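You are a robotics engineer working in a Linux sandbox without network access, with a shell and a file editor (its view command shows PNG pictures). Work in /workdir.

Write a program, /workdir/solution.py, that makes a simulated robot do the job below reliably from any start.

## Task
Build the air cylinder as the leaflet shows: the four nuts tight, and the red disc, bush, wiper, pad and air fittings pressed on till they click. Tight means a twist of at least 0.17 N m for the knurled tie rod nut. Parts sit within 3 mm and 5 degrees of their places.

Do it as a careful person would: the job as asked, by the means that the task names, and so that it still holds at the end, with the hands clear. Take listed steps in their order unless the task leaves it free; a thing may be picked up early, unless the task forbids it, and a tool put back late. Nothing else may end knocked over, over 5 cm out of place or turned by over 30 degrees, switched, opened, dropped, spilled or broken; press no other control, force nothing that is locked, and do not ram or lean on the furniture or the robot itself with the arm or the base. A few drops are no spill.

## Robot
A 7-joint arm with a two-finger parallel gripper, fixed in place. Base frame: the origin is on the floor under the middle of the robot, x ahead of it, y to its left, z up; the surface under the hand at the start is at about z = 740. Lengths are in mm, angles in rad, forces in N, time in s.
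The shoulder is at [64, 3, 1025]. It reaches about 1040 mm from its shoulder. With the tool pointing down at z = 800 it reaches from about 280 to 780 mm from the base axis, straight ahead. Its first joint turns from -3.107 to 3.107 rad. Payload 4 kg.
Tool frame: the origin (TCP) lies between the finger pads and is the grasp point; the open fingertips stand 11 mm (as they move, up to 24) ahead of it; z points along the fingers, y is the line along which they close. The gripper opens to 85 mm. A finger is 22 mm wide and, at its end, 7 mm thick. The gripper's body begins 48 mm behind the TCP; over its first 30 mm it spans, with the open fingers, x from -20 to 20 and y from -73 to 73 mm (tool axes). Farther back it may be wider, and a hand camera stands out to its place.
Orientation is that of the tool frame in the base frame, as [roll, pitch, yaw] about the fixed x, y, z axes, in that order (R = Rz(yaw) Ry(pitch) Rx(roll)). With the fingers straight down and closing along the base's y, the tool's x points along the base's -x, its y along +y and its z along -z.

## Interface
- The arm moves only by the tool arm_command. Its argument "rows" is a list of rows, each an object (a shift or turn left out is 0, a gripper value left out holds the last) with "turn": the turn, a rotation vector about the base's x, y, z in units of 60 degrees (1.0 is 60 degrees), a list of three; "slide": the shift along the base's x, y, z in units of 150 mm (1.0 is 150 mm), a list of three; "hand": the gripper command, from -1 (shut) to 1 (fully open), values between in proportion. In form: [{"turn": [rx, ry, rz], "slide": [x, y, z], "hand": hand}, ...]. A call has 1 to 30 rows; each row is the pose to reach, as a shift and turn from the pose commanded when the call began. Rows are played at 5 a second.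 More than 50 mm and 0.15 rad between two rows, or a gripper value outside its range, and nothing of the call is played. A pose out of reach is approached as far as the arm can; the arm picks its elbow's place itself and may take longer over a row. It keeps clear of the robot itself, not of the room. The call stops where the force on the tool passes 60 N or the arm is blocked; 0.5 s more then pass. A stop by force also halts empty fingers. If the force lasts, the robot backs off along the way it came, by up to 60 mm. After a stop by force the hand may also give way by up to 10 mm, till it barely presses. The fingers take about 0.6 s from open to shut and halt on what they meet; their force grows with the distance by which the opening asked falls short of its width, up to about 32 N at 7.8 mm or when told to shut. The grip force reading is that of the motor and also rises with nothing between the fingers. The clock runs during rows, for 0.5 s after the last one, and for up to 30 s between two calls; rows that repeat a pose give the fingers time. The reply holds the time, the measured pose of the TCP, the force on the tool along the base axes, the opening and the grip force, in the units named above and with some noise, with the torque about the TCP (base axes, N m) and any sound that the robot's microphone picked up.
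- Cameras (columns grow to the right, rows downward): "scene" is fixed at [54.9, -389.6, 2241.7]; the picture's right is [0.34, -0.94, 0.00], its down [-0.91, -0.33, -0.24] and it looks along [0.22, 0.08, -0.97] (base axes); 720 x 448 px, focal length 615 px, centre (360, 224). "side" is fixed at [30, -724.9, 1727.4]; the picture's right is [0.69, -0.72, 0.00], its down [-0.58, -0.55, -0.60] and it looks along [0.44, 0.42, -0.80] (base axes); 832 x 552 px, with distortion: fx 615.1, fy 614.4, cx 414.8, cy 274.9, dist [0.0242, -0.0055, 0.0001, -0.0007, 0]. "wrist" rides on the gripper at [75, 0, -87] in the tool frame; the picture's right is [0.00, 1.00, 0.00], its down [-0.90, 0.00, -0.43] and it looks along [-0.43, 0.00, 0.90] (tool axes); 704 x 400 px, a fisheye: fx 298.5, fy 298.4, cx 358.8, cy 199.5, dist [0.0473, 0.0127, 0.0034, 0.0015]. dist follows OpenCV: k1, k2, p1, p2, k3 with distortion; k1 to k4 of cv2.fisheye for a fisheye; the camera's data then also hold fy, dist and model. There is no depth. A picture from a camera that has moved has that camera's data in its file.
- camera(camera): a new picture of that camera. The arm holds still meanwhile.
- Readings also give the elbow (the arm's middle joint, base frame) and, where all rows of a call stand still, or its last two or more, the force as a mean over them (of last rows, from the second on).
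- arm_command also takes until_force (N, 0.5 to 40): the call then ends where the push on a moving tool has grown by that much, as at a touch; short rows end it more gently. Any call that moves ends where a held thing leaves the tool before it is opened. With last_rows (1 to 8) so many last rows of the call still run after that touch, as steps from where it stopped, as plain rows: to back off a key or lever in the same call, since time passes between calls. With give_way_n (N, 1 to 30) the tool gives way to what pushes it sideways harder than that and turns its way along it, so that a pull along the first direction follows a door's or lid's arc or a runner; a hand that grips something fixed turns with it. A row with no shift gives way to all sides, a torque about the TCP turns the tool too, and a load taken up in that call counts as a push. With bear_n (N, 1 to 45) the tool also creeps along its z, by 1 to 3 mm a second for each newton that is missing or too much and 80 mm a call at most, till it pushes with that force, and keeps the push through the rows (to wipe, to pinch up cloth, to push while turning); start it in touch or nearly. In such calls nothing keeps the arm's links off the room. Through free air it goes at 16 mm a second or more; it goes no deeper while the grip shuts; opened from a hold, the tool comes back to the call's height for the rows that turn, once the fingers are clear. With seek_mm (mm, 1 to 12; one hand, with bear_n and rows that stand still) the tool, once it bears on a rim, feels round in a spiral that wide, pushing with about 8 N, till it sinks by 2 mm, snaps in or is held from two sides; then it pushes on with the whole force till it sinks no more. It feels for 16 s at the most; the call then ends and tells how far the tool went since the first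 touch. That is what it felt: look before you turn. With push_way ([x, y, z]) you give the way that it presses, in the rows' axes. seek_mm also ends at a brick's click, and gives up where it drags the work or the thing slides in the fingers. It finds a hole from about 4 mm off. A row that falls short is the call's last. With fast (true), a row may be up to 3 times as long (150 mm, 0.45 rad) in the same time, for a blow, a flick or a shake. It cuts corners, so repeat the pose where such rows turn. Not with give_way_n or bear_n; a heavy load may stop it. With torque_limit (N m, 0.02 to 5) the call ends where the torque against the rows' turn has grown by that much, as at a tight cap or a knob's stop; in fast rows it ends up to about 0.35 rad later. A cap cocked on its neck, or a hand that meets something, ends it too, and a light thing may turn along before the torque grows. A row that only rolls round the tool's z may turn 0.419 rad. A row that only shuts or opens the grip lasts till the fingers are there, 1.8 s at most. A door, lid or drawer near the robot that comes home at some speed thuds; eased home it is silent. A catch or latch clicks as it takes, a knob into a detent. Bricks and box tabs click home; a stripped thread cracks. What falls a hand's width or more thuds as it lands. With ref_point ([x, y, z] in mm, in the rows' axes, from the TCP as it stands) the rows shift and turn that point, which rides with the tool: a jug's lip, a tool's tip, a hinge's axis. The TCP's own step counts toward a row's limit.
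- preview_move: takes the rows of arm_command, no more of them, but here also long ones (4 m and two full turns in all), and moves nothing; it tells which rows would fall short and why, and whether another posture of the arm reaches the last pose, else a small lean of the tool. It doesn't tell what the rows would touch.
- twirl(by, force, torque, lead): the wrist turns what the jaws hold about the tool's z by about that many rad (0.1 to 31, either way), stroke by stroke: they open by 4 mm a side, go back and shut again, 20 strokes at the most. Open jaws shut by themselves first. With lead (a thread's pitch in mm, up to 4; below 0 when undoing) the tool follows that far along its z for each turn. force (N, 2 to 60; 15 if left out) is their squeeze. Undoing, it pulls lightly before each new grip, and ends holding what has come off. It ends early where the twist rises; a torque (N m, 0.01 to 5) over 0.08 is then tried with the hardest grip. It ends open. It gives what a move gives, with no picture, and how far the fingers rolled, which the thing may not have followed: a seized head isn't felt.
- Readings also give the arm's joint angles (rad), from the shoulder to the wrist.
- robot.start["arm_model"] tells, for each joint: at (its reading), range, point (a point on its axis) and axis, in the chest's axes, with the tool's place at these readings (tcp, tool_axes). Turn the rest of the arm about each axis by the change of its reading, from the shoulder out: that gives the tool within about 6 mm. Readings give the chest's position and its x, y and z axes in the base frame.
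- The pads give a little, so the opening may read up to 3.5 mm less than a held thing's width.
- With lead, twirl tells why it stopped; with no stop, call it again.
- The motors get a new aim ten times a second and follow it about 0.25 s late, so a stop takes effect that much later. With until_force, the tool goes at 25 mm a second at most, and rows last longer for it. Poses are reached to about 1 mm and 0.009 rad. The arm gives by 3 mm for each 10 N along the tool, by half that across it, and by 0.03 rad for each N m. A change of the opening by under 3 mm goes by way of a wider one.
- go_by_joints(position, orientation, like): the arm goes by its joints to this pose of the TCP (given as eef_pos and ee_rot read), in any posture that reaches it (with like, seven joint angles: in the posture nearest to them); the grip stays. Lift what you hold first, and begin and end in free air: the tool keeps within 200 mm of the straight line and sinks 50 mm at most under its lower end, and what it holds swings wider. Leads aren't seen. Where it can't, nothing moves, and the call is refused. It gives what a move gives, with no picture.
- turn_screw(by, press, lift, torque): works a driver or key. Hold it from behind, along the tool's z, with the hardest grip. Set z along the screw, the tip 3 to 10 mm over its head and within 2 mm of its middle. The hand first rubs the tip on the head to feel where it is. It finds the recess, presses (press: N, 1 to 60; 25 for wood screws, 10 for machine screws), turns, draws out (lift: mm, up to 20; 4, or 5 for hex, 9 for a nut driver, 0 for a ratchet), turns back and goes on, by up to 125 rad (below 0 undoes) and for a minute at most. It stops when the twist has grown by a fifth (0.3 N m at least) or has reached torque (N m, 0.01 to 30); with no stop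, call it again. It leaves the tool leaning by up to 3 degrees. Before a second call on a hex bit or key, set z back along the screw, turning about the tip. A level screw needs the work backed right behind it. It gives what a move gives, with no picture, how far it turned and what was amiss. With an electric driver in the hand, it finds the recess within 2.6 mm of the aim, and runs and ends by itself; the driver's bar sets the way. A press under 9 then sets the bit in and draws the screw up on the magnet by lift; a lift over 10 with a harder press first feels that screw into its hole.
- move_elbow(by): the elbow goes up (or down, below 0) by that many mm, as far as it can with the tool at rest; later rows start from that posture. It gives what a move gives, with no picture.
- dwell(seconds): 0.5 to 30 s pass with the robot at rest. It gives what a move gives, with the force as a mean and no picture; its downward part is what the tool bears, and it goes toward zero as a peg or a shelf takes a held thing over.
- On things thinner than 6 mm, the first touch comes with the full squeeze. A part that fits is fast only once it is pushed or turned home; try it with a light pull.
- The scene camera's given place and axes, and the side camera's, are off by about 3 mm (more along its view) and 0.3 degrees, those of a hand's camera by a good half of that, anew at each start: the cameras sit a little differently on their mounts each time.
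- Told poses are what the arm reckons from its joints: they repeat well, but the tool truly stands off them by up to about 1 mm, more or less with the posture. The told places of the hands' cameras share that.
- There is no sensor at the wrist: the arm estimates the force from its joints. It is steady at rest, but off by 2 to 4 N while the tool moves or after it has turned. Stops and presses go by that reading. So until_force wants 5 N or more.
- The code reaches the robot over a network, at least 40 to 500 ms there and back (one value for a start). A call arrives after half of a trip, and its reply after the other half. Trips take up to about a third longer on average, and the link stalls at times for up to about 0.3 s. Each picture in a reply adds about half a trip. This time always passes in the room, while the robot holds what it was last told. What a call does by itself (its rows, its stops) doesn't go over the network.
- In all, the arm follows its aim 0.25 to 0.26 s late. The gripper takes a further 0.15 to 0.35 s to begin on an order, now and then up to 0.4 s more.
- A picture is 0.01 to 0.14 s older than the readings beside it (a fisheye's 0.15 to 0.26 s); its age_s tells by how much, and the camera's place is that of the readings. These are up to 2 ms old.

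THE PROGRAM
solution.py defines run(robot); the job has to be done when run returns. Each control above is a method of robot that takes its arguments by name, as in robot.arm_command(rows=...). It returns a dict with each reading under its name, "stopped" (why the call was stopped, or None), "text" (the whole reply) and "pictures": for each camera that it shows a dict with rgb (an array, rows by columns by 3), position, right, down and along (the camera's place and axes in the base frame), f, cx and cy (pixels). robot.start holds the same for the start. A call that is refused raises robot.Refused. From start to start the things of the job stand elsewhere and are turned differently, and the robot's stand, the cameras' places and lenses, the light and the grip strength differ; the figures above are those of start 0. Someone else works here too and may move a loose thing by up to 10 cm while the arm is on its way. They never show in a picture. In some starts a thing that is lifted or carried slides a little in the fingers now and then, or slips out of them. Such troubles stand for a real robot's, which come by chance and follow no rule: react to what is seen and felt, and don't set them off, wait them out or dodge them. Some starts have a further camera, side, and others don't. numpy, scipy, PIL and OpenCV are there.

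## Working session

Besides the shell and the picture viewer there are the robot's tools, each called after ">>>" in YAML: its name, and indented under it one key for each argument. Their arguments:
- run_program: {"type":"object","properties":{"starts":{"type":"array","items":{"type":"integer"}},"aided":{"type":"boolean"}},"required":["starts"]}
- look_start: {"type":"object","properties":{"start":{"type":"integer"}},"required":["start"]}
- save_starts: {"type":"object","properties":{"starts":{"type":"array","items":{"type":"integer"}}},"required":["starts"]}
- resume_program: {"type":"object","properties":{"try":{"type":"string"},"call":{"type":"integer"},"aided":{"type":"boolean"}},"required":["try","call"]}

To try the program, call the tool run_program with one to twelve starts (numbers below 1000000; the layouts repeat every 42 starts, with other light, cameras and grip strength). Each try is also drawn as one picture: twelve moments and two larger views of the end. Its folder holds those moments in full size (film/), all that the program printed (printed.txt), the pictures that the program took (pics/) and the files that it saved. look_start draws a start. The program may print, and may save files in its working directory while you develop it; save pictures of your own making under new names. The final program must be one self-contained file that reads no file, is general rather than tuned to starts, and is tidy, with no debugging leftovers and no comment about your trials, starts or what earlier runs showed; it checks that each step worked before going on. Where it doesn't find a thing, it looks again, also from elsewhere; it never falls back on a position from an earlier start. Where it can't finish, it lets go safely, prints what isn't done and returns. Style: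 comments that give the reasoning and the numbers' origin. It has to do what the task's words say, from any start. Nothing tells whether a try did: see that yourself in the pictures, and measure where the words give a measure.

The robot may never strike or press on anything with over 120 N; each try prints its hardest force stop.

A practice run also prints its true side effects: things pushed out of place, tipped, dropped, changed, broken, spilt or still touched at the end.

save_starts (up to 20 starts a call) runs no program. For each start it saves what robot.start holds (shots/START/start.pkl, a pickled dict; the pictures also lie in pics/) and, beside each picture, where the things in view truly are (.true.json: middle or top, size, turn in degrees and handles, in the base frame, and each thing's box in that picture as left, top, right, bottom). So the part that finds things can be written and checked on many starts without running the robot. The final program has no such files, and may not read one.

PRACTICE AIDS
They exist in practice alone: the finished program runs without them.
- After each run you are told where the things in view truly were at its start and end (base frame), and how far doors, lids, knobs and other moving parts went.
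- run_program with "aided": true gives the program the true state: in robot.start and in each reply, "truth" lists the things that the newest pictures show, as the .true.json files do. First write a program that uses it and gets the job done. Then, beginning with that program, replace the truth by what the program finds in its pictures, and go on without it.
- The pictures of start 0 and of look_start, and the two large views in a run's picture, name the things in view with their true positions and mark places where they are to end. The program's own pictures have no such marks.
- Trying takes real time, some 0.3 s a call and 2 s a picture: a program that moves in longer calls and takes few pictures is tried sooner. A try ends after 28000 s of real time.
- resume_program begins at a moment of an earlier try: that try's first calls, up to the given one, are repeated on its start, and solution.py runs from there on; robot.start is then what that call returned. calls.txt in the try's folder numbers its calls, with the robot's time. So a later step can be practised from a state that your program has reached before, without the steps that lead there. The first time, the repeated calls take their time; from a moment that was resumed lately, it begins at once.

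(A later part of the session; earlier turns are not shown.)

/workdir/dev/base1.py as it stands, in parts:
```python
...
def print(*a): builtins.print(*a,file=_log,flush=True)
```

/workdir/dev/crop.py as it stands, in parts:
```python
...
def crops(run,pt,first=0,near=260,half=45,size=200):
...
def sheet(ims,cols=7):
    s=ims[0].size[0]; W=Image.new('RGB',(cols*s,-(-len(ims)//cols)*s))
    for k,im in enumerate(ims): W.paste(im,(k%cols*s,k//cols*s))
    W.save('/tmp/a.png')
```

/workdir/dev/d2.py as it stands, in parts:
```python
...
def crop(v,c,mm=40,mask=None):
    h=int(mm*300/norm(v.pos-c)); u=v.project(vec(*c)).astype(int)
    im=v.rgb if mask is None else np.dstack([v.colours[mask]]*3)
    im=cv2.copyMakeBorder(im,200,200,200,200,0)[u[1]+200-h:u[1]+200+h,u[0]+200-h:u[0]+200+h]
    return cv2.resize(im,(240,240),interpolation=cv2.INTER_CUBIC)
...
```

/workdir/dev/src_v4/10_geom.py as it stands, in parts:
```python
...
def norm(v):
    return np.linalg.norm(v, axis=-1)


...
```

>>> run_program:
  starts: [114,116,117,118,119,120,121,122,123,152]

```text
start 114: the program ran to its end; ended at 1246 s after 530 calls; force stops 0; side effects: none; picture: runs/061_start114/film.png
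truly, at the start (base frame, mm): barrel seal middle [631.0, 57.0, 742.0], turned -87.0 degrees; piston rod middle [367.0, -364.0, 808.0], turned 83.0 degrees; piston seal middle [550.0, 265.0, 750.0], turned -93.0 degrees; sensor ring middle [657.0, 250.0, 743.0], turned -112.0 degrees; cushion ring middle [407.0, 99.0, 743.0], turned -57.0 degrees; cylinder barrel middle [354.0, -134.0, 772.0], turned 97.0 degrees; cylinder head middle [709.0, -374.0, 758.0], turned 52.0 degrees; retaining disc middle [474.0, 136.0, 752.0], turned -97.0 degrees; knurled tie rod nut middle [384.0, 188.0, 751.0], turned -166.0 degrees; knurled tie rod nut middle [599.0, -205.0, 751.0], turned -129.0 degrees; knurled tie rod nut middle [620.0, -126.0, 751.0], turned 100.0 degrees; knurled tie rod nut middle [396.0, -236.0, 751.0], turned 93.0 degrees; rod bush middle [596.0, -467.0, 752.0], turned 164.0 degrees; rod wiper ring middle [423.0, 314.0, 744.0], turned -66.0 degrees; pressure pad middle [343.0, -289.0, 752.0], turned -77.0 degrees; air fitting middle [511.0, -192.0, 755.0], turned 112.0 degrees
truly, at the end (base frame, mm): barrel seal middle [510.0, -50.0, 774.0], turned -87.0 degrees; piston rod middle [510.0, -50.0, 835.0], turned 82.0 degrees; piston seal middle [510.0, -50.0, 792.0], turned -143.0 degrees; sensor ring middle [510.0, -49.0, 799.0], turned -109.0 degrees; cushion ring middle [510.0, -50.0, 813.0], turned -108.0 degrees; cylinder barrel middle [510.0, -50.0, 808.0], turned 97.0 degrees; cylinder head middle [510.0, -64.0, 852.0], turned -90.0 degrees; retaining disc middle [510.0, -50.0, 806.0], turned -100.0 degrees; knurled tie rod nut middle [480.0, -20.0, 869.0], turned -172.0 degrees; knurled tie rod nut middle [480.0, -80.0, 869.0], turned -142.0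 degrees; knurled tie rod nut middle [540.0, -20.0, 869.0], turned 17.0 degrees; knurled tie rod nut middle [540.0, -80.0, 869.0], turned 85.0 degrees; rod bush middle [510.0, -49.0, 866.0], turned 179.0 degrees; rod wiper ring middle [510.0, -49.0, 882.0], turned -69.0 degrees; pressure pad middle [510.0, -50.0, 903.0], turned -78.0 degrees; air fitting middle [510.0, 8.0, 778.0], turned -9.0 degrees
Trying again to retighten the tie rod nut: the fingers did not get round a nut.
Trying again to fit the air fitting: the air fitting could not be got between the fingers.

start 116: the program ran to its end; ended at 1410 s after 585 calls; force stops 0; side effects: none; picture: runs/061_start116/film.png
truly, at the start (base frame, mm): barrel seal middle [393.0, 491.0, 750.0], turned -40.0 degrees; piston rod middle [580.0, 384.0, 808.0], turned -33.0 degrees; piston seal middle [436.0, 554.0, 744.0], turned -43.0 degrees; sensor ring middle [360.0, 627.0, 743.0], turned -68.0 degrees; cushion ring middle [245.0, 418.0, 743.0], turned -46.0 degrees; cylinder barrel middle [774.0, -39.0, 772.0], turned -149.0 degrees; cylinder head middle [855.0, 155.0, 758.0], turned -100.0 degrees; retaining disc middle [346.0, 396.0, 752.0], turned -45.0 degrees; knurled tie rod nut middle [491.0, 493.0, 751.0], turned 168.0 degrees; knurled tie rod nut middle [349.0, 311.0, 751.0], turned -98.0 degrees; knurled tie rod nut middle [575.0, 29.0, 751.0], turned -179.0 degrees; knurled tie rod nut middle [673.0, 204.0, 751.0], turned 25.0 degrees; rod bush middle [625.0, -4.0, 752.0], turned -74.0 degrees; rod wiper ring middle [176.0, 422.0, 744.0], turned -27.0 degrees; pressure pad middle [631.0, 291.0, 752.0], turned 72.0 degrees; air fitting middle [449.0, 80.0, 755.0], turned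 -23.0 degrees
truly, at the end (base frame, mm): barrel seal middle [502.0, 290.0, 774.0], turned -25.0 degrees; piston rod middle [502.0, 290.0, 835.0], turned -51.0 degrees; piston seal middle [502.0, 290.0, 792.0], turned -56.0 degrees; sensor ring middle [502.0, 290.0, 799.0], turned -64.0 degrees; cushion ring middle [502.0, 290.0, 813.0], turned 2.0 degrees; cylinder barrel middle [502.0, 290.0, 808.0], turned -147.0 degrees; cylinder head middle [512.0, 279.0, 852.0], turned -46.0 degrees; retaining disc middle [502.0, 290.0, 806.0], turned -58.0 degrees; knurled tie rod nut middle [502.0, 247.0, 869.0], turned 161.0 degrees; knurled tie rod nut middle [502.0, 332.0, 869.0], turned -118.0 degrees; knurled tie rod nut middle [544.0, 290.0, 869.0], turned 166.0 degrees; knurled tie rod nut middle [460.0, 290.0, 869.0], turned 14.0 degrees; rod bush middle [502.0, 290.0, 866.0], turned -59.0 degrees; rod wiper ring middle [502.0, 290.0, 882.0], turned -72.0 degrees; pressure pad middle [502.0, 290.0, 903.0], turned 56.0 degrees; air fitting middle [461.0, 331.0, 778.0], turned 157.0 degrees
Trying again to fit the rod wiper ring: the rod wiper ring could not be got between the fingers.

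start 117: the program ran to its end; ended at 1452 s after 575 calls; force stops 0; side effects: none; picture: runs/061_start117/film.png
truly, at the start (base frame, mm): barrel seal middle [538.0, -365.0, 742.0], turned -136.0 degrees; piston rod middle [0.0, -495.0, 808.0], turned 158.0 degrees; piston seal middle [570.0, -236.0, 752.0], turned -129.0 degrees; sensor ring middle [619.0, -188.0, 751.0], turned -135.0 degrees; cushion ring middle [405.0, -139.0, 743.0], turned -132.0 degrees; cylinder barrel middle [293.0, -557.0, 772.0], turned -26.0 degrees; cylinder head middle [193.0, -710.0, 758.0], turned 65.0 degrees; retaining disc middle [429.0, -244.0, 752.0], turned -139.0 degrees; knurled tie rod nut middle [582.0, -325.0, 751.0], turned -61.0 degrees; knurled tie rod nut middle [245.0, -514.0, 751.0], turned -124.0 degrees; knurled tie rod nut middle [340.0, -126.0, 751.0], turned -14.0 degrees; knurled tie rod nut middle [142.0, -372.0, 751.0], turned 34.0 degrees; rod bush middle [318.0, -228.0, 752.0], turned -148.0 degrees; rod wiper ring middle [480.0, -131.0, 744.0], turned -155.0 degrees; pressure pad middle [457.0, -441.0, 752.0], turned 92.0 degrees; air fitting middle [264.0, -415.0, 765.0], turned -54.0 degrees
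truly, at the end (base frame, mm): barrel seal middle [326.0, -396.0, 774.0], turned -136.0 degrees; piston rod middle [325.0, -396.0, 835.0], turned 77.0 degrees; piston seal middle [325.0, -396.0, 792.0], turned 168.0 degrees; sensor ring middle [325.0, -396.0, 799.0], turned -135.0 degrees; cushion ring middle [325.0, -396.0, 813.0], turned 178.0 degrees; cylinder barrel middle [325.0, -396.0, 808.0], turned -27.0 degrees; cylinder head middle [315.0, -406.0, 852.0], turned -136.0 degrees; retaining disc middle [325.0, -396.0, 806.0], turned -141.0 degrees; knurled tie rod nut middle [325.0, -354.0, 869.0], turned -131.0 degrees; knurled tie rod nut middle [368.0, -396.0, 869.0], turned -145.0 degrees; knurled tie rod nut middle [325.0, -438.0, 869.0], turned -28.0 degrees; knurled tie rod nut middle [283.0, -396.0, 869.0], turned 31.0 degrees; rod bush middle [325.0, -396.0, 866.0], turned -132.0 degrees; rod wiper ring middle [325.0, -396.0, 882.0], turned 174.0 degrees; pressure pad middle [325.0, -396.0, 903.0], turned 93.0 degrees; air fitting middle [284.0, -436.0, 863.0], turned -100.0 degrees
Trying again to fit the air fitting: the air fitting hangs askew in the fingers.

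start 118: the program ran to its end; ended at 1547 s after 684 calls; force stops 0; side effects: none; picture: runs/061_start118/film.png
truly, at the start (base frame, mm): barrel seal middle [485.0, 563.0, 742.0], turned -39.0 degrees; piston rod middle [669.0, 285.0, 808.0], turned -14.0 degrees; piston seal middle [284.0, 610.0, 744.0], turned -48.0 degrees; sensor ring middle [400.0, 666.0, 743.0], turned -11.0 degrees; cushion ring middle [293.0, 496.0, 749.0], turned -43.0 degrees; cylinder barrel middle [535.0, 124.0, 772.0], turned 32.0 degrees; cylinder head middle [811.0, 155.0, 758.0], turned 130.0 degrees; retaining disc middle [351.0, 464.0, 752.0], turned -42.0 degrees; knurled tie rod nut middle [644.0, 214.0, 751.0], turned -93.0 degrees; knurled tie rod nut middle [174.0, 493.0, 751.0], turned 55.0 degrees; knurled tie rod nut middle [700.0, 382.0, 751.0], turned -110.0 degrees; knurled tie rod nut middle [660.0, 38.0, 751.0], turned -59.0 degrees; rod bush middle [431.0, 256.0, 752.0], turned -77.0 degrees; rod wiper ring middle [232.0, 553.0, 749.0], turned -26.0 degrees; pressure pad middle [295.0, 407.0, 752.0], turned -130.0 degrees; air fitting middle [404.0, 209.0, 755.0], turned 58.0 degrees
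truly, at the end (base frame, mm): barrel seal middle [502.0, 361.0, 774.0], turned -39.0 degrees; piston rod middle [502.0, 361.0, 836.0], turned -86.0 degrees; piston seal middle [501.0, 361.0, 792.0], turned -131.0 degrees; sensor ring middle [501.0, 361.0, 799.0], turned -14.0 degrees; cushion ring middle [502.0, 361.0, 813.0], turned -34.0 degrees; cylinder barrel middle [502.0, 361.0, 808.0], turned 34.0 degrees; cylinder head middle [512.0, 350.0, 852.0], turned -45.0 degrees; retaining disc middle [502.0, 361.0, 806.0], turned -33.0 degrees; knurled tie rod nut middle [502.0, 318.0, 869.0], turned -140.0 degrees; knurled tie rod nut middle [460.0, 361.0, 869.0], turned 54.0 degrees; knurled tie rod nut middle [502.0, 403.0, 869.0], turned -164.0 degrees; knurled tie rod nut middle [544.0, 361.0, 869.0], turned -60.0 degrees; rod bush middle [501.0, 361.0, 866.0], turned -71.0 degrees; rod wiper ring middle [501.0, 361.0, 882.0], turned -26.0 degrees; pressure pad middle [502.0, 361.0, 903.0], turned -129.0 degrees; air fitting middle [542.0, 319.0, 864.0], turned -32.0 degrees
Trying again to fit the tie rod nut: the tie rod nut has moved.
Trying again to fit the rod bush: the arm did not get through (stopped in row 1: the held thing left the tool; the commanded pose is now the measured one).
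Trying again to fit the rod bush: the rod bush could not be got between the fingers.
Trying again to fit the rod bush: the rod bush could not be got between the fingers.
Trying again to fit the rod bush: the arm did not get through (stopped in row 9: the held thing left the tool; the commanded pose is now the measured one).

start 119: the program ran to its end; ended at 1642 s after 647 calls; force stops 0; side effects: none; picture: runs/061_start119/film.png
truly, at the start (base frame, mm): barrel seal middle [479.0, 481.0, 746.0], turned -42.0 degrees; piston rod middle [535.0, 76.0, 808.0], turned -158.0 degrees; piston seal middle [375.0, 581.0, 752.0], turned -45.0 degrees; sensor ring middle [405.0, 710.0, 743.0], turned -20.0 degrees; cushion ring middle [281.0, 451.0, 743.0], turned -77.0 degrees; cylinder barrel middle [477.0, 245.0, 772.0], turned -6.0 degrees; cylinder head middle [791.0, 188.0, 758.0], turned 20.0 degrees; retaining disc middle [382.0, 431.0, 752.0], turned -45.0 degrees; knurled tie rod nut middle [507.0, 155.0, 751.0], turned -30.0 degrees; knurled tie rod nut middle [593.0, 419.0, 751.0], turned 79.0 degrees; knurled tie rod nut middle [178.0, 438.0, 751.0], turned 61.0 degrees; knurled tie rod nut middle [350.0, 234.0, 751.0], turned 35.0 degrees; rod bush middle [423.0, 176.0, 752.0], turned 156.0 degrees; rod wiper ring middle [237.0, 506.0, 744.0], turned -31.0 degrees; pressure pad middle [389.0, 276.0, 752.0], turned 41.0 degrees; air fitting middle [711.0, 250.0, 755.0], turned -139.0 degrees
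truly, at the end (base frame, mm): barrel seal middle [537.0, 326.0, 774.0], turned -46.0 degrees; piston rod middle [537.0, 325.0, 835.0], turned -158.0 degrees; piston seal middle [538.0, 326.0, 792.0], turned -45.0 degrees; sensor ring middle [537.0, 325.0, 799.0], turned -115.0 degrees; cushion ring middle [537.0, 325.0, 813.0], turned -81.0 degrees; cylinder barrel middle [538.0, 325.0, 808.0], turned -21.0 degrees; cylinder head middle [548.0, 315.0, 852.0], turned -45.0 degrees; retaining disc middle [537.0, 325.0, 806.0], turned -32.0 degrees; knurled tie rod nut middle [580.0, 325.0, 869.0], turned -35.0 degrees; knurled tie rod nut middle [537.0, 368.0, 869.0], turned 11.0 degrees; knurled tie rod nut middle [495.0, 325.0, 869.0], turned 117.0 degrees; knurled tie rod nut middle [537.0, 283.0, 869.0], turned 39.0 degrees; rod bush middle [537.0, 326.0, 866.0], turned 180.0 degrees; rod wiper ring middle [537.0, 326.0, 882.0], turned -75.0 degrees; pressure pad middle [537.0, 325.0, 903.0], turned 26.0 degrees; air fitting middle [578.0, 285.0, 863.0], turned -124.0 degrees
Trying again to fit the cushion ring: the arm did not get through (stopped in row 15: the held thing left the tool; the commanded pose is now the measured one).
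Trying again to fit the cushion ring: the cushion ring could not be got between the fingers.
Trying again to fit the tie rod nut: the arm did not get through (stopped in row 10: the held thing left the tool; the commanded pose is now the measured one).
Trying again to fit the rod bush: the arm did not get through (stopped in row 1: the held thing left the tool; the commanded pose is now the measured one).
Trying again to fit the air fitting: the arm did not get through (stopped in row 1: the held thing left the tool; the commanded pose is now the measured one).

start 120: the program ran to its end; ended at 1369 s after 590 calls; force stops 0; side effects: none; picture: runs/061_start120/film.png
truly, at the start (base frame, mm): barrel seal middle [519.0, 460.0, 742.0], turned -14.0 degrees; piston rod middle [818.0, 52.0, 808.0], turned -82.0 degrees; piston seal middle [331.0, 516.0, 750.0], turned -46.0 degrees; sensor ring middle [179.0, 527.0, 747.0], turned -7.0 degrees; cushion ring middle [220.0, 430.0, 743.0], turned -63.0 degrees; cylinder barrel middle [604.0, 25.0, 772.0], turned -117.0 degrees; cylinder head middle [657.0, 217.0, 758.0], turned -101.0 degrees; retaining disc middle [346.0, 396.0, 752.0], turned -45.0 degrees; knurled tie rod nut middle [400.0, 569.0, 751.0], turned 68.0 degrees; knurled tie rod nut middle [342.0, 320.0, 751.0], turned 15.0 degrees; knurled tie rod nut middle [443.0, 519.0, 751.0], turned -15.0 degrees; knurled tie rod nut middle [399.0, 175.0, 751.0], turned 100.0 degrees; rod bush middle [464.0, 100.0, 752.0], turned -70.0 degrees; rod wiper ring middle [241.0, 349.0, 744.0], turned -73.0 degrees; pressure pad middle [574.0, 400.0, 752.0], turned -148.0 degrees; air fitting middle [554.0, 100.0, 755.0], turned 120.0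 degrees
truly, at the end (base frame, mm): barrel seal middle [502.0, 290.0, 774.0], turned -13.0 degrees; piston rod middle [502.0, 290.0, 836.0], turned -79.0 degrees; piston seal middle [501.0, 290.0, 792.0], turned -57.0 degrees; sensor ring middle [502.0, 290.0, 799.0], turned -42.0 degrees; cushion ring middle [502.0, 290.0, 813.0], turned -20.0 degrees; cylinder barrel middle [502.0, 290.0, 808.0], turned -118.0 degrees; cylinder head middle [512.0, 280.0, 852.0], turned -45.0 degrees; retaining disc middle [502.0, 290.0, 806.0], turned -45.0 degrees; knurled tie rod nut middle [460.0, 290.0, 869.0], turned 65.0 degrees; knurled tie rod nut middle [502.0, 247.0, 869.0], turned -10.0 degrees; knurled tie rod nut middle [544.0, 290.0, 869.0], turned -21.0 degrees; knurled tie rod nut middle [502.0, 332.0, 869.0], turned 46.0 degrees; rod bush middle [502.0, 290.0, 866.0], turned -118.0 degrees; rod wiper ring middle [502.0, 290.0, 882.0], turned -73.0 degrees; pressure pad middle [502.0, 290.0, 903.0], turned -147.0 degrees; air fitting middle [543.0, 249.0, 863.0], turned -150.0 degrees
Trying again to fit the cylinder head: the arm did not get through (stopped in row 9: the held thing left the tool; the commanded pose is now the measured one).
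Trying again to fit the tie rod nut: the tie rod nut has moved.
Trying again to fit the rod bush: the arm did not get through (stopped in row 10: the held thing left the tool; the commanded pose is now the measured one).
Trying again to fit the rod bush: the rod bush can't be reached.

start 121: the program ran to its end; ended at 1479 s after 577 calls; force stops 0; side effects: none; picture: runs/061_start121/film.png
truly, at the start (base frame, mm): barrel seal middle [537.0, 121.0, 744.0], turned -111.0 degrees; piston rod middle [404.0, -384.0, 808.0], turned 100.0 degrees; piston seal middle [500.0, 260.0, 750.0], turned -93.0 degrees; sensor ring middle [432.0, 396.0, 748.0], turned -68.0 degrees; cushion ring middle [347.0, 293.0, 743.0], turned -110.0 degrees; cylinder barrel middle [332.0, 98.0, 772.0], turned 156.0 degrees; cylinder head middle [619.0, -332.0, 758.0], turned -169.0 degrees; retaining disc middle [425.0, 185.0, 752.0], turned -90.0 degrees; knurled tie rod nut middle [271.0, 265.0, 751.0], turned -76.0 degrees; knurled tie rod nut middle [556.0, -182.0, 751.0], turned -27.0 degrees; knurled tie rod nut middle [285.0, -262.0, 751.0], turned 122.0 degrees; knurled tie rod nut middle [272.0, -39.0, 751.0], turned 66.0 degrees; rod bush middle [290.0, -117.0, 752.0], turned -58.0 degrees; rod wiper ring middle [441.0, 316.0, 750.0], turned -90.0 degrees; pressure pad middle [314.0, 202.0, 752.0], turned 178.0 degrees; air fitting middle [543.0, -29.0, 755.0], turned -80.0 degrees
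truly, at the end (base frame, mm): barrel seal middle [460.0, 0.0, 774.0], turned -120.0 degrees; piston rod middle [460.0, 0.0, 835.0], turned 150.0 degrees; piston seal middle [460.0, 0.0, 792.0], turned -98.0 degrees; sensor ring middle [460.0, 0.0, 799.0], turned -49.0 degrees; cushion ring middle [460.0, 0.0, 813.0], turned -102.0 degrees; cylinder barrel middle [460.0, 1.0, 808.0], turned 155.0 degrees; cylinder head middle [460.0, -15.0, 852.0], turned -91.0 degrees; retaining disc middle [460.0, 0.0, 806.0], turned -93.0 degrees; knurled tie rod nut middle [430.0, 30.0, 869.0], turned -99.0 degrees; knurled tie rod nut middle [430.0, -30.0, 869.0], turned -41.0 degrees; knurled tie rod nut middle [490.0, -30.0, 869.0], turned 98.0 degrees; knurled tie rod nut middle [490.0, 30.0, 869.0], turned 54.0 degrees; rod bush middle [460.0, 0.0, 866.0], turned -45.0 degrees; rod wiper ring middle [460.0, 0.0, 882.0], turned -86.0 degrees; pressure pad middle [460.0, 0.0, 903.0], turned 176.0 degrees; air fitting middle [459.0, -58.0, 863.0], turned 11.0 degrees

start 122: the program ran to its end; ended at 1592 s after 723 calls; force stops 0; side effects: none; picture: runs/061_start122/film.png
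truly, at the start (base frame, mm): barrel seal middle [544.0, -39.0, 746.0], turned -97.0 degrees; piston rod middle [324.0, -212.0, 808.0], turned 138.0 degrees; piston seal middle [498.0, 128.0, 750.0], turned -95.0 degrees; sensor ring middle [597.0, 60.0, 743.0], turned -87.0 degrees; cushion ring middle [374.0, 71.0, 743.0], turned -96.0 degrees; cylinder barrel middle [278.0, -509.0, 772.0], turned -74.0 degrees; cylinder head middle [537.0, -343.0, 758.0], turned -74.0 degrees; retaining disc middle [427.0, -13.0, 752.0], turned -95.0 degrees; knurled tie rod nut middle [324.0, 20.0, 751.0], turned -91.0 degrees; knurled tie rod nut middle [571.0, -186.0, 751.0], turned 54.0 degrees; knurled tie rod nut middle [310.0, -131.0, 751.0], turned -44.0 degrees; knurled tie rod nut middle [303.0, -82.0, 751.0], turned -55.0 degrees; rod bush middle [334.0, -393.0, 752.0], turned 157.0 degrees; rod wiper ring middle [331.0, 163.0, 744.0], turned -70.0 degrees; pressure pad middle [398.0, -75.0, 752.0], turned 180.0 degrees; air fitting middle [608.0, -472.0, 755.0], turned 151.0 degrees
truly, at the end (base frame, mm): barrel seal middle [460.0, -199.0, 774.0], turned -67.0 degrees; piston rod middle [460.0, -200.0, 835.0], turned 102.0 degrees; piston seal middle [460.0, -200.0, 792.0], turned -130.0 degrees; sensor ring middle [460.0, -200.0, 799.0], turned -85.0 degrees; cushion ring middle [460.0, -200.0, 813.0], turned -135.0 degrees; cylinder head middle [460.0, -214.0, 852.0], turned -90.0 degrees; retaining disc middle [460.0, -200.0, 806.0], turned -98.0 degrees; knurled tie rod nut middle [490.0, -230.0, 869.0], turned -159.0 degrees; knurled tie rod nut middle [490.0, -170.0, 869.0], turned -31.0 degrees; knurled tie rod nut middle [430.0, -230.0, 869.0],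 turned -72.0 degrees; knurled tie rod nut middle [430.0, -170.0, 869.0], turned 147.0 degrees; rod bush middle [460.0, -199.0, 866.0], turned 129.0 degrees; rod wiper ring middle [460.0, -199.0, 882.0], turned -74.0 degrees; pressure pad middle [460.0, -200.0, 903.0], turned 167.0 degrees; air fitting middle [460.0, -257.0, 863.0], turned 59.0 degrees; air fitting middle [460.0, -142.0, 778.0], turned -68.0 degrees
Trying again to fit the barrel seal: the barrel seal could not be got between the fingers.
Trying again to fit the tie rod nut: the arm did not get through (stopped in row 1: the held thing left the tool; the commanded pose is now the measured one).
Trying again to fit the tie rod nut: the arm did not get through (stopped in row 1: the held thing left the tool; the commanded pose is now the measured one).
Trying again to fit the rod bush: the arm did not get through (stopped in row 1: the held thing left the tool; the commanded pose is now the measured one).

start 123: the program ran to its end; ended at 1395 s after 605 calls; force stops 0; side effects: none; picture: runs/061_start123/film.png
truly, at the start (base frame, mm): barrel seal middle [527.0, 106.0, 747.0], turned -80.0 degrees; piston rod middle [549.0, -73.0, 808.0], turned -75.0 degrees; piston seal middle [558.0, 212.0, 744.0], turned -90.0 degrees; sensor ring middle [578.0, 303.0, 743.0], turned -114.0 degrees; cushion ring middle [295.0, 199.0, 743.0], turned -128.0 degrees; cylinder barrel middle [275.0, -169.0, 772.0], turned -146.0 degrees; cylinder head middle [513.0, -334.0, 758.0], turned -19.0 degrees; retaining disc middle [425.0, 135.0, 752.0], turned -90.0 degrees; knurled tie rod nut middle [541.0, -177.0, 751.0], turned 36.0 degrees; knurled tie rod nut middle [351.0, -80.0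, 751.0], turned 170.0 degrees; knurled tie rod nut middle [327.0, -293.0, 751.0], turned 167.0 degrees; knurled tie rod nut middle [326.0, -3.0, 751.0], turned -88.0 degrees; rod bush middle [721.0, -261.0, 752.0], turned 111.0 degrees; rod wiper ring middle [474.0, 295.0, 744.0], turned -66.0 degrees; pressure pad middle [290.0, 62.0, 752.0], turned -35.0 degrees; air fitting middle [342.0, -426.0, 755.0], turned -6.0 degrees
truly, at the end (base frame, mm): barrel seal middle [460.0, -50.0, 774.0], turned -94.0 degrees; piston rod middle [460.0, -50.0, 835.0], turned -78.0 degrees; piston seal middle [460.0, -49.0, 792.0], turned 170.0 degrees; sensor ring middle [460.0, -50.0, 799.0], turned -112.0 degrees; cushion ring middle [460.0, -50.0, 813.0], turned -77.0 degrees; cylinder barrel middle [460.0, -49.0, 808.0], turned -122.0 degrees; cylinder head middle [460.0, -64.0, 852.0], turned -90.0 degrees; retaining disc middle [460.0, -50.0, 806.0], turned -100.0 degrees; knurled tie rod nut middle [430.0, -80.0, 869.0], turned 29.0 degrees; knurled tie rod nut middle [490.0, -20.0, 869.0], turned 179.0 degrees; knurled tie rod nut middle [430.0, -20.0, 869.0], turned 167.0 degrees; knurled tie rod nut middle [490.0, -80.0, 869.0], turned -135.0 degrees; rod bush middle [460.0, -49.0, 866.0], turned 79.0 degrees; rod wiper ring middle [460.0, -49.0, 882.0], turned -38.0 degrees; pressure pad middle [460.0, -50.0, 903.0], turned -64.0 degrees; air fitting middle [460.0, 8.0, 778.0], turned -9.0 degrees
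Trying again to fit the cylinder barrel: the cylinder barrel is not where it was.

start 152: the program ran to its end; ended at 1409 s after 572 calls; force stops 0; side effects: none; picture: runs/061_start152/film.png
truly, at the start (base frame, mm): barrel seal middle [594.0, 179.0, 748.0], turned -90.0 degrees; piston rod middle [358.0, -188.0, 808.0], turned 130.0 degrees; piston seal middle [611.0, 291.0, 744.0], turned -89.0 degrees; sensor ring middle [513.0, 397.0, 743.0], turned -91.0 degrees; cushion ring middle [353.0, 136.0, 743.0], turned -85.0 degrees; cylinder barrel middle [599.0, -204.0, 772.0], turned 173.0 degrees; cylinder head middle [516.0, -400.0, 758.0], turned 13.0 degrees; retaining disc middle [476.0, 180.0, 752.0], turned -86.0 degrees; knurled tie rod nut middle [593.0, -134.0, 751.0], turned 34.0 degrees; knurled tie rod nut middle [606.0, -79.0, 751.0], turned 147.0 degrees; knurled tie rod nut middle [408.0, 149.0, 751.0], turned 86.0 degrees; knurled tie rod nut middle [733.0, -208.0, 751.0], turned -66.0 degrees; rod bush middle [318.0, 15.0, 752.0], turned 49.0 degrees; rod wiper ring middle [397.0, 343.0, 744.0], turned -121.0 degrees; pressure pad middle [393.0, -26.0, 752.0], turned -32.0 degrees; air fitting middle [615.0, -357.0, 755.0], turned 90.0 degrees
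truly, at the end (base frame, mm): barrel seal middle [510.0, 0.0, 774.0], turned -145.0 degrees; piston rod middle [510.0, 1.0, 835.0], turned 129.0 degrees; piston seal middle [510.0, 1.0, 792.0], turned -96.0 degrees; sensor ring middle [510.0, 0.0, 799.0], turned -95.0 degrees; cushion ring middle [510.0, 0.0, 813.0], turned -137.0 degrees; cylinder barrel middle [510.0, 0.0, 808.0], turned 171.0 degrees; cylinder head middle [510.0, -14.0, 852.0], turned -90.0 degrees; retaining disc middle [510.0, 1.0, 806.0], turned -75.0 degrees; knurled tie rod nut middle [540.0, -30.0, 869.0], turned 5.0 degrees; knurled tie rod nut middle [540.0, 30.0, 869.0], turned 121.0 degrees; knurled tie rod nut middle [480.0, -30.0, 869.0], turned 65.0 degrees; knurled tie rod nut middle [480.0, 30.0, 869.0], turned -94.0 degrees; rod bush middle [510.0, 1.0, 866.0], turned 49.0 degrees; rod wiper ring middle [510.0, 1.0, 882.0], turned -121.0 degrees; pressure pad middle [510.0, 1.0, 903.0], turned -59.0 degrees; air fitting middle [510.0, 58.0, 778.0], turned 90.0 degrees
Trying again to fit the barrel seal: the barrel seal could not be got between the fingers.
Trying again to fit the barrel seal: the barrel seal could not be got between the fingers.
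```

```bash
cd /workdir && for s in 114 116 117 118 119 120 121 122 123 152; do echo "== $s"; tail -n 3 runs/061_start$s/printed.txt; ls runs/061_start$s/film | tr '\n' ' '; echo; done; cat dev/mont.py
```

```text
== 114
Trying again to retighten the tie rod nut: the fingers did not get round a nut.
Trying again to fit the air fitting: the air fitting could not be got between the fingers.
00_0s.png 01_45s.png 02_101s.png 03_147s.png 04_210s.png 05_295s.png 06_373s.png 07_524s.png 08_727s.png 09_918s.png 10_1074s.png 11_1246s.png 
== 116
Trying again to fit the rod wiper ring: the rod wiper ring could not be got between the fingers.
00_0s.png 01_48s.png 02_116s.png 03_172s.png 04_244s.png 05_342s.png 06_475s.png 07_657s.png 08_903s.png 09_1055s.png 10_1235s.png 11_1410s.png 
== 117
Trying again to fit the air fitting: the air fitting hangs askew in the fingers.
00_0s.png 01_39s.png 02_106s.png 03_177s.png 04_257s.png 05_354s.png 06_490s.png 07_676s.png 08_883s.png 09_1101s.png 10_1289s.png 11_1452s.png 
== 118
Trying again to fit the rod bush: the rod bush could not be got between the fingers.
Trying again to fit the rod bush: the rod bush could not be got between the fingers.
Trying again to fit the rod bush: the arm did not get through (stopped in row 9: the held thing left the tool; the commanded pose is now the measured one).
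00_0s.png 01_37s.png 02_117s.png 03_169s.png 04_240s.png 05_337s.png 06_528s.png 07_730s.png 08_911s.png 09_1065s.png 10_1329s.png 11_1547s.png 
== 119
Trying again to fit the tie rod nut: the arm did not get through (stopped in row 10: the held thing left the tool; the commanded pose is now the measured one).
Trying again to fit the rod bush: the arm did not get through (stopped in row 1: the held thing left the tool; the commanded pose is now the measured one).
Trying again to fit the air fitting: the arm did not get through (stopped in row 1: the held thing left the tool; the commanded pose is now the measured one).
00_0s.png 01_37s.png 02_118s.png 03_171s.png 04_241s.png 05_377s.png 06_526s.png 07_815s.png 08_957s.png 09_1126s.png 10_1417s.png 11_1642s.png 
== 120
Trying again to fit the tie rod nut: the tie rod nut has moved.
Trying again to fit the rod bush: the arm did not get through (stopped in row 10: the held thing left the tool; the commanded pose is now the measured one).
Trying again to fit the rod bush: the rod bush can't be reached.
00_0s.png 01_40s.png 02_99s.png 03_150s.png 04_218s.png 05_309s.png 06_492s.png 07_682s.png 08_892s.png 09_1045s.png 10_1224s.png 11_1369s.png 
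== 121
00_0s.png 01_40s.png 02_115s.png 03_167s.png 04_238s.png 05_334s.png 06_512s.png 07_713s.png 08_883s.png 09_1036s.png 10_1279s.png 11_1479s.png 
== 122
Trying again to fit the tie rod nut: the arm did not get through (stopped in row 1: the held thing left the tool; the commanded pose is now the measured one).
Trying again to fit the tie rod nut: the arm did not get through (stopped in row 1: the held thing left the tool; the commanded pose is now the measured one).
Trying again to fit the rod bush: the arm did not get through (stopped in row 1: the held thing left the tool; the commanded pose is now the measured one).
00_0s.png 01_39s.png 02_107s.png 03_156s.png 04_253s.png 05_357s.png 06_559s.png 07_789s.png 08_972s.png 09_1142s.png 10_1416s.png 11_1592s.png 
== 123
Trying again to fit the cylinder barrel: the cylinder barrel is not where it was.
00_0s.png 01_42s.png 02_105s.png 03_163s.png 04_234s.png 05_331s.png 06_461s.png 07_633s.png 08_828s.png 09_1031s.png 10_1212s.png 11_1395s.png 
== 152
Trying again to fit the barrel seal: the barrel seal could not be got between the fingers.
Trying again to fit the barrel seal: the barrel seal could not be got between the fingers.
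00_0s.png 01_37s.png 02_80s.png 03_157s.png 04_222s.png 05_319s.png 06_491s.png 07_680s.png 08_889s.png 09_1042s.png 10_1239s.png 11_1409s.png 
import sys,glob
from PIL import Image, ImageDraw
def mont(files,cols,out='/tmp/a.png',crop=None,scale=1):
    ims=[Image.open(f).convert('RGB') if isinstance(f,str) else Image.fromarray(f) for f in files]
    if crop: ims=[m.crop(crop) for m in ims]
    ims=[m.resize((int(m.width*scale),int(m.height*scale)),Image.LANCZOS) for m in ims]
    w=max(m.width for m in ims);h=max(m.height for m in ims)
    W=Image.new('RGB',(w*cols,h*((len(ims)+cols-1)//cols)))
    for i,m in enumerate(ims):
        if isinstance(files[i],str): ImageDraw.Draw(m).text((2,2),files[i].split('/')[-1][:-4],fill=(255,255,0))
        W.paste(m,(i%cols*w,i//cols*h))
    W.save(out)
if __name__=='__main__':
    cols=int(sys.argv[1]); scale=float(sys.argv[2]); crop=None if sys.argv[3]=='-' else tuple(map(int,sys.argv[3].split(',')))
    mont(sys.argv[4:],cols,crop=crop,scale=scale)
```

```bash
cd /workdir
grep -c . runs/061_start114/calls.txt; grep -i -E "click|thud|crack" runs/061_start114/calls.txt | cut -c1-220 | head -20; head -5 runs/061_start114/calls.txt | cut -c1-300
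```

```text
530
1 12.1 s go_by_joints
2 15.4 s arm_command
3 15.5 s camera
4 17.3 s arm_command
5 17.3 s camera
```

View /workdir/runs/061_start122/film.png

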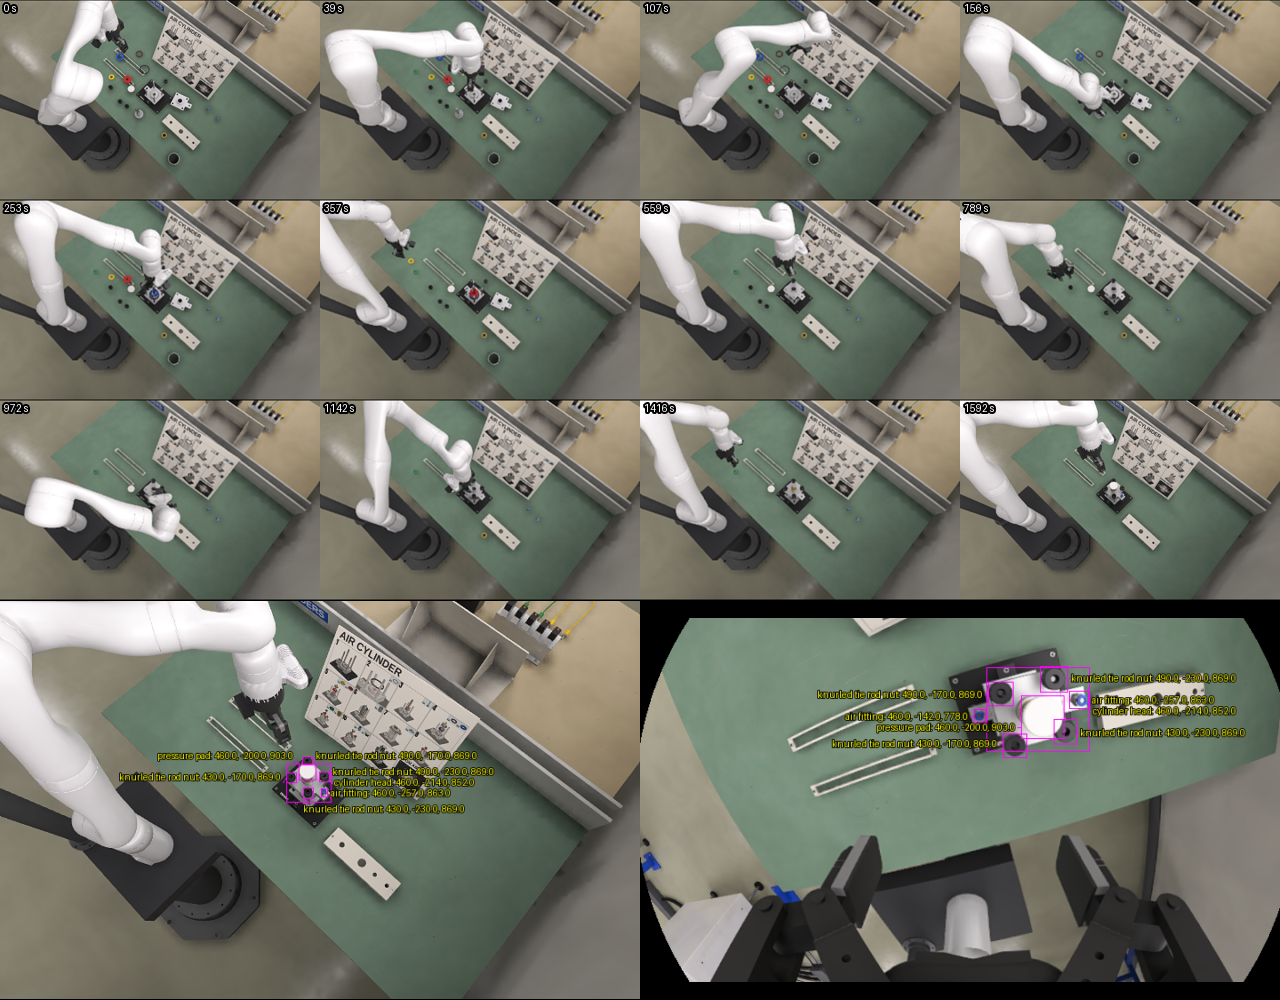

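```bash
cd /workdir && python - <<'EOF'
from PIL import Image, ImageDraw
S=[114,116,117,118,119,120,121,123,152]
W=Image.new('RGB',(640*3,300*3))
for i,s in enumerate(S):
    m=Image.open(f'runs/061_start{s}/film.png').convert('RGB').crop((640,600,1280,900))
    ImageDraw.Draw(m).text((4,4),str(s),fill=(255,255,255))
    W.paste(m,(i%3*640,i//3*300))
W.save('/tmp/end061.png')
EOF
```

```text
(no output)
```

View /tmp/end061.png

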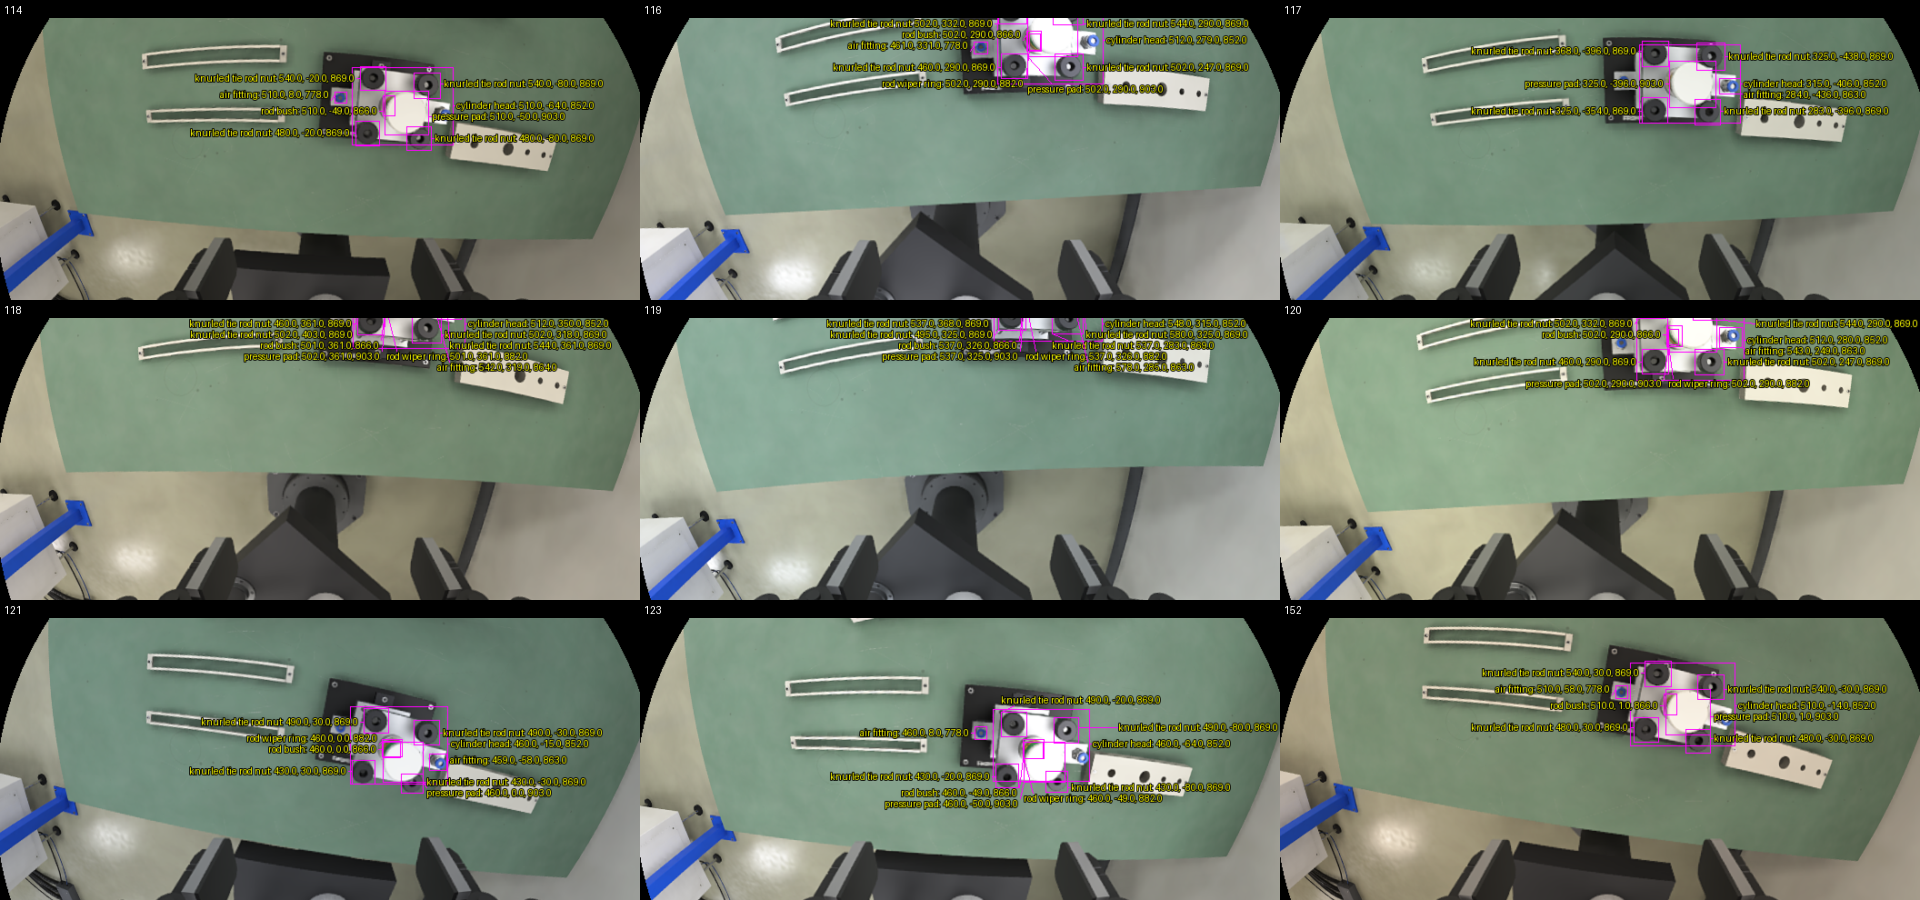

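```bash
cd /workdir && ls runs/061_start118/pics | tail -n 8; python - <<'EOF'
from PIL import Image
print(Image.open('/workdir/runs/061_start118/film/11_1547s.png').size)
EOF
cat dev/crop.py; ls runs/061_start118/pics | head -5; cat runs/061_start118/pics/$(ls runs/061_start118/pics | grep json | tail -n 1)
```

```text
702_wrist.json
702_wrist.png
722_wrist.json
722_wrist.png
724_wrist.json
724_wrist.png
730_wrist.json
730_wrist.png
(640, 400)
# crop.py: crops round a world point from a run's own pictures
import glob,json,numpy as np,cv2
from PIL import Image, ImageDraw
def crops(run,pt,first=0,near=260,half=45,size=200):
    out=[]
    for f in sorted(glob.glob(f'/workdir/runs/{run}/pics/*_wrist.json'),key=lambda f:int(f.split('/')[-1].split('_')[0])):
        k=int(f.split('/')[-1].split('_')[0]); c=json.load(open(f)); d=np.array(pt)-c['position']
        v=np.array([c['right'],c['down'],c['along']])@d
        if k<first or np.linalg.norm(d)>near or v[2]<20: continue
        K=np.array([[c['f'],0,c['cx']],[0,c['fy'],c['cy']],[0,0,1]])
        u=cv2.fisheye.projectPoints(v.reshape(1,1,3),np.zeros(3),np.zeros(3),K,np.array(c['dist']))[0].ravel()
        if not(10<u[0]<694 and 10<u[1]<380): continue
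        h=half*c['f']/np.linalg.norm(d)
        im=Image.open(f[:-4]+'png').convert('RGB').crop((u[0]-h,u[1]-h,u[0]+h,u[1]+h)).resize((size,size),Image.BICUBIC)
        ImageDraw.Draw(im).text((3,3),f'{run[-2:]} {k}',fill='yellow'); out.append(im)
    return out
def sheet(ims,cols=7):
    s=ims[0].size[0]; W=Image.new('RGB',(cols*s,-(-len(ims)//cols)*s))
    for k,im in enumerate(ims): W.paste(im,(k%cols*s,k//cols*s))
    W.save('/tmp/a.png')
000_scene.json
000_scene.png
000_side.json
000_side.png
000_wrist.json
{"position": [370.0, 493.0, 907.4], "right": [0.7079, 0.7063, 0.0034], "down": [0.4851, -0.4897, 0.7244], "along": [0.5134, -0.5112, -0.6893], "f": 298.5, "cx": 358.8, "cy": 199.5, "fy": 298.4, "dist": [0.0473, 0.0127, 0.0034, 0.0015], "model": "fisheye", "age_s": 0.185}
```

```bash
cd /workdir/dev && cat > endchk.py <<'EOF'
import sys,numpy as np
from crop import *
def check(R,T):
    ims=[]
    for s,(ax,hd) in T.items():
        ax=np.array(ax,float); d=np.array(hd)-ax; d/=np.linalg.norm(d)
        for sg,z in((-1,782),(1,868)):
            c=crops(f'{R}_start{s}',[*(ax+sg*58*d),z],first=0,near=300,half=40,size=170)
            for im in c[-2:]:
                ImageDraw.Draw(im).text((3,158),f'{s} {"base" if sg<0 else "head"}',fill='red'); ims.append(im)
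    sheet(ims,8)
if __name__=='__main__':
    check('061',{114:((510,-50),(510,-64)),116:((502,290),(512,279.6)),117:((325,-396),(315,-406)),118:((502,361),(512,350.6)),119:((537.5,325),(548,315)),120:((502,290),(512,280)),121:((460,0),(460,-15)),122:((460,-200),(460,-214)),123:((460,-50),(460,-64)),152:((510,0),(510,-14))})
EOF
python endchk.py
```

```text
(no output)
```

View /tmp/a.png

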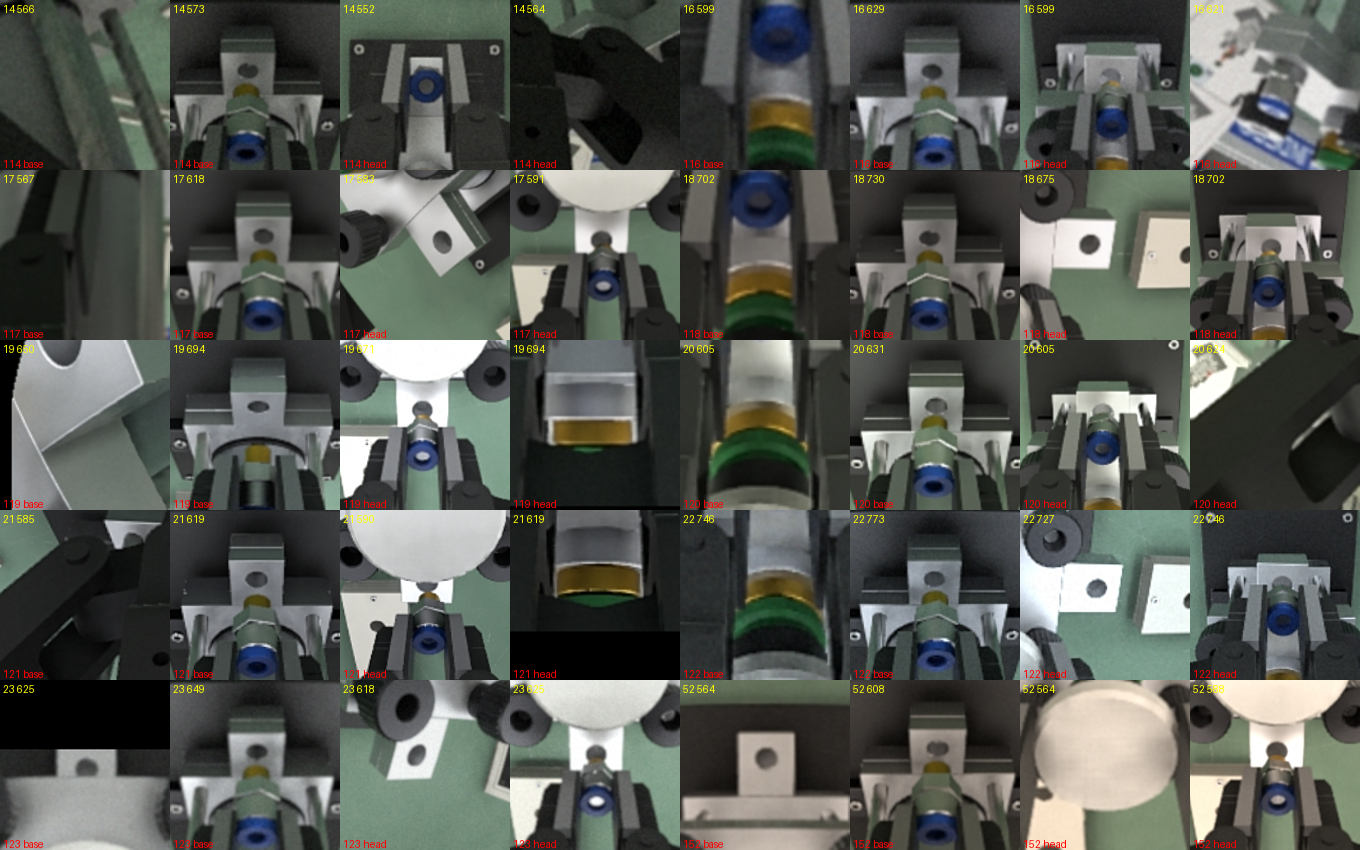

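```bash
cd /workdir && cat > dev/endfilm.py <<'EOF'
import sys,glob,numpy as np
from PIL import Image, ImageDraw
R=sys.argv[1]
runs=sorted(glob.glob(f'/workdir/runs/{R}_start*'))
W=Image.new('RGB',(5*360,-(-len(runs)//5)*360))
for i,r in enumerate(runs):
    big=np.array(Image.open(r+'/film.png').convert('RGB'))[600:1000,:640].astype(int)
    m=(big[...,0]>230)&(big[...,1]<40)&(big[...,2]>230)
    ys,xs=np.nonzero(m); cx,cy=np.median(xs),np.median(ys)
    im=Image.open(sorted(glob.glob(r+'/film/*.png'))[-1]).convert('RGB').crop((cx-45,cy-42,cx+45,cy+48)).resize((360,360),Image.LANCZOS)
    ImageDraw.Draw(im).text((4,4),r.split('start')[-1],fill='yellow')
    W.paste(im,(i%5*360,i//5*360))
W.save('/tmp/endfilm.png')
EOF
python dev/endfilm.py 061
```

```text
(no output)
```

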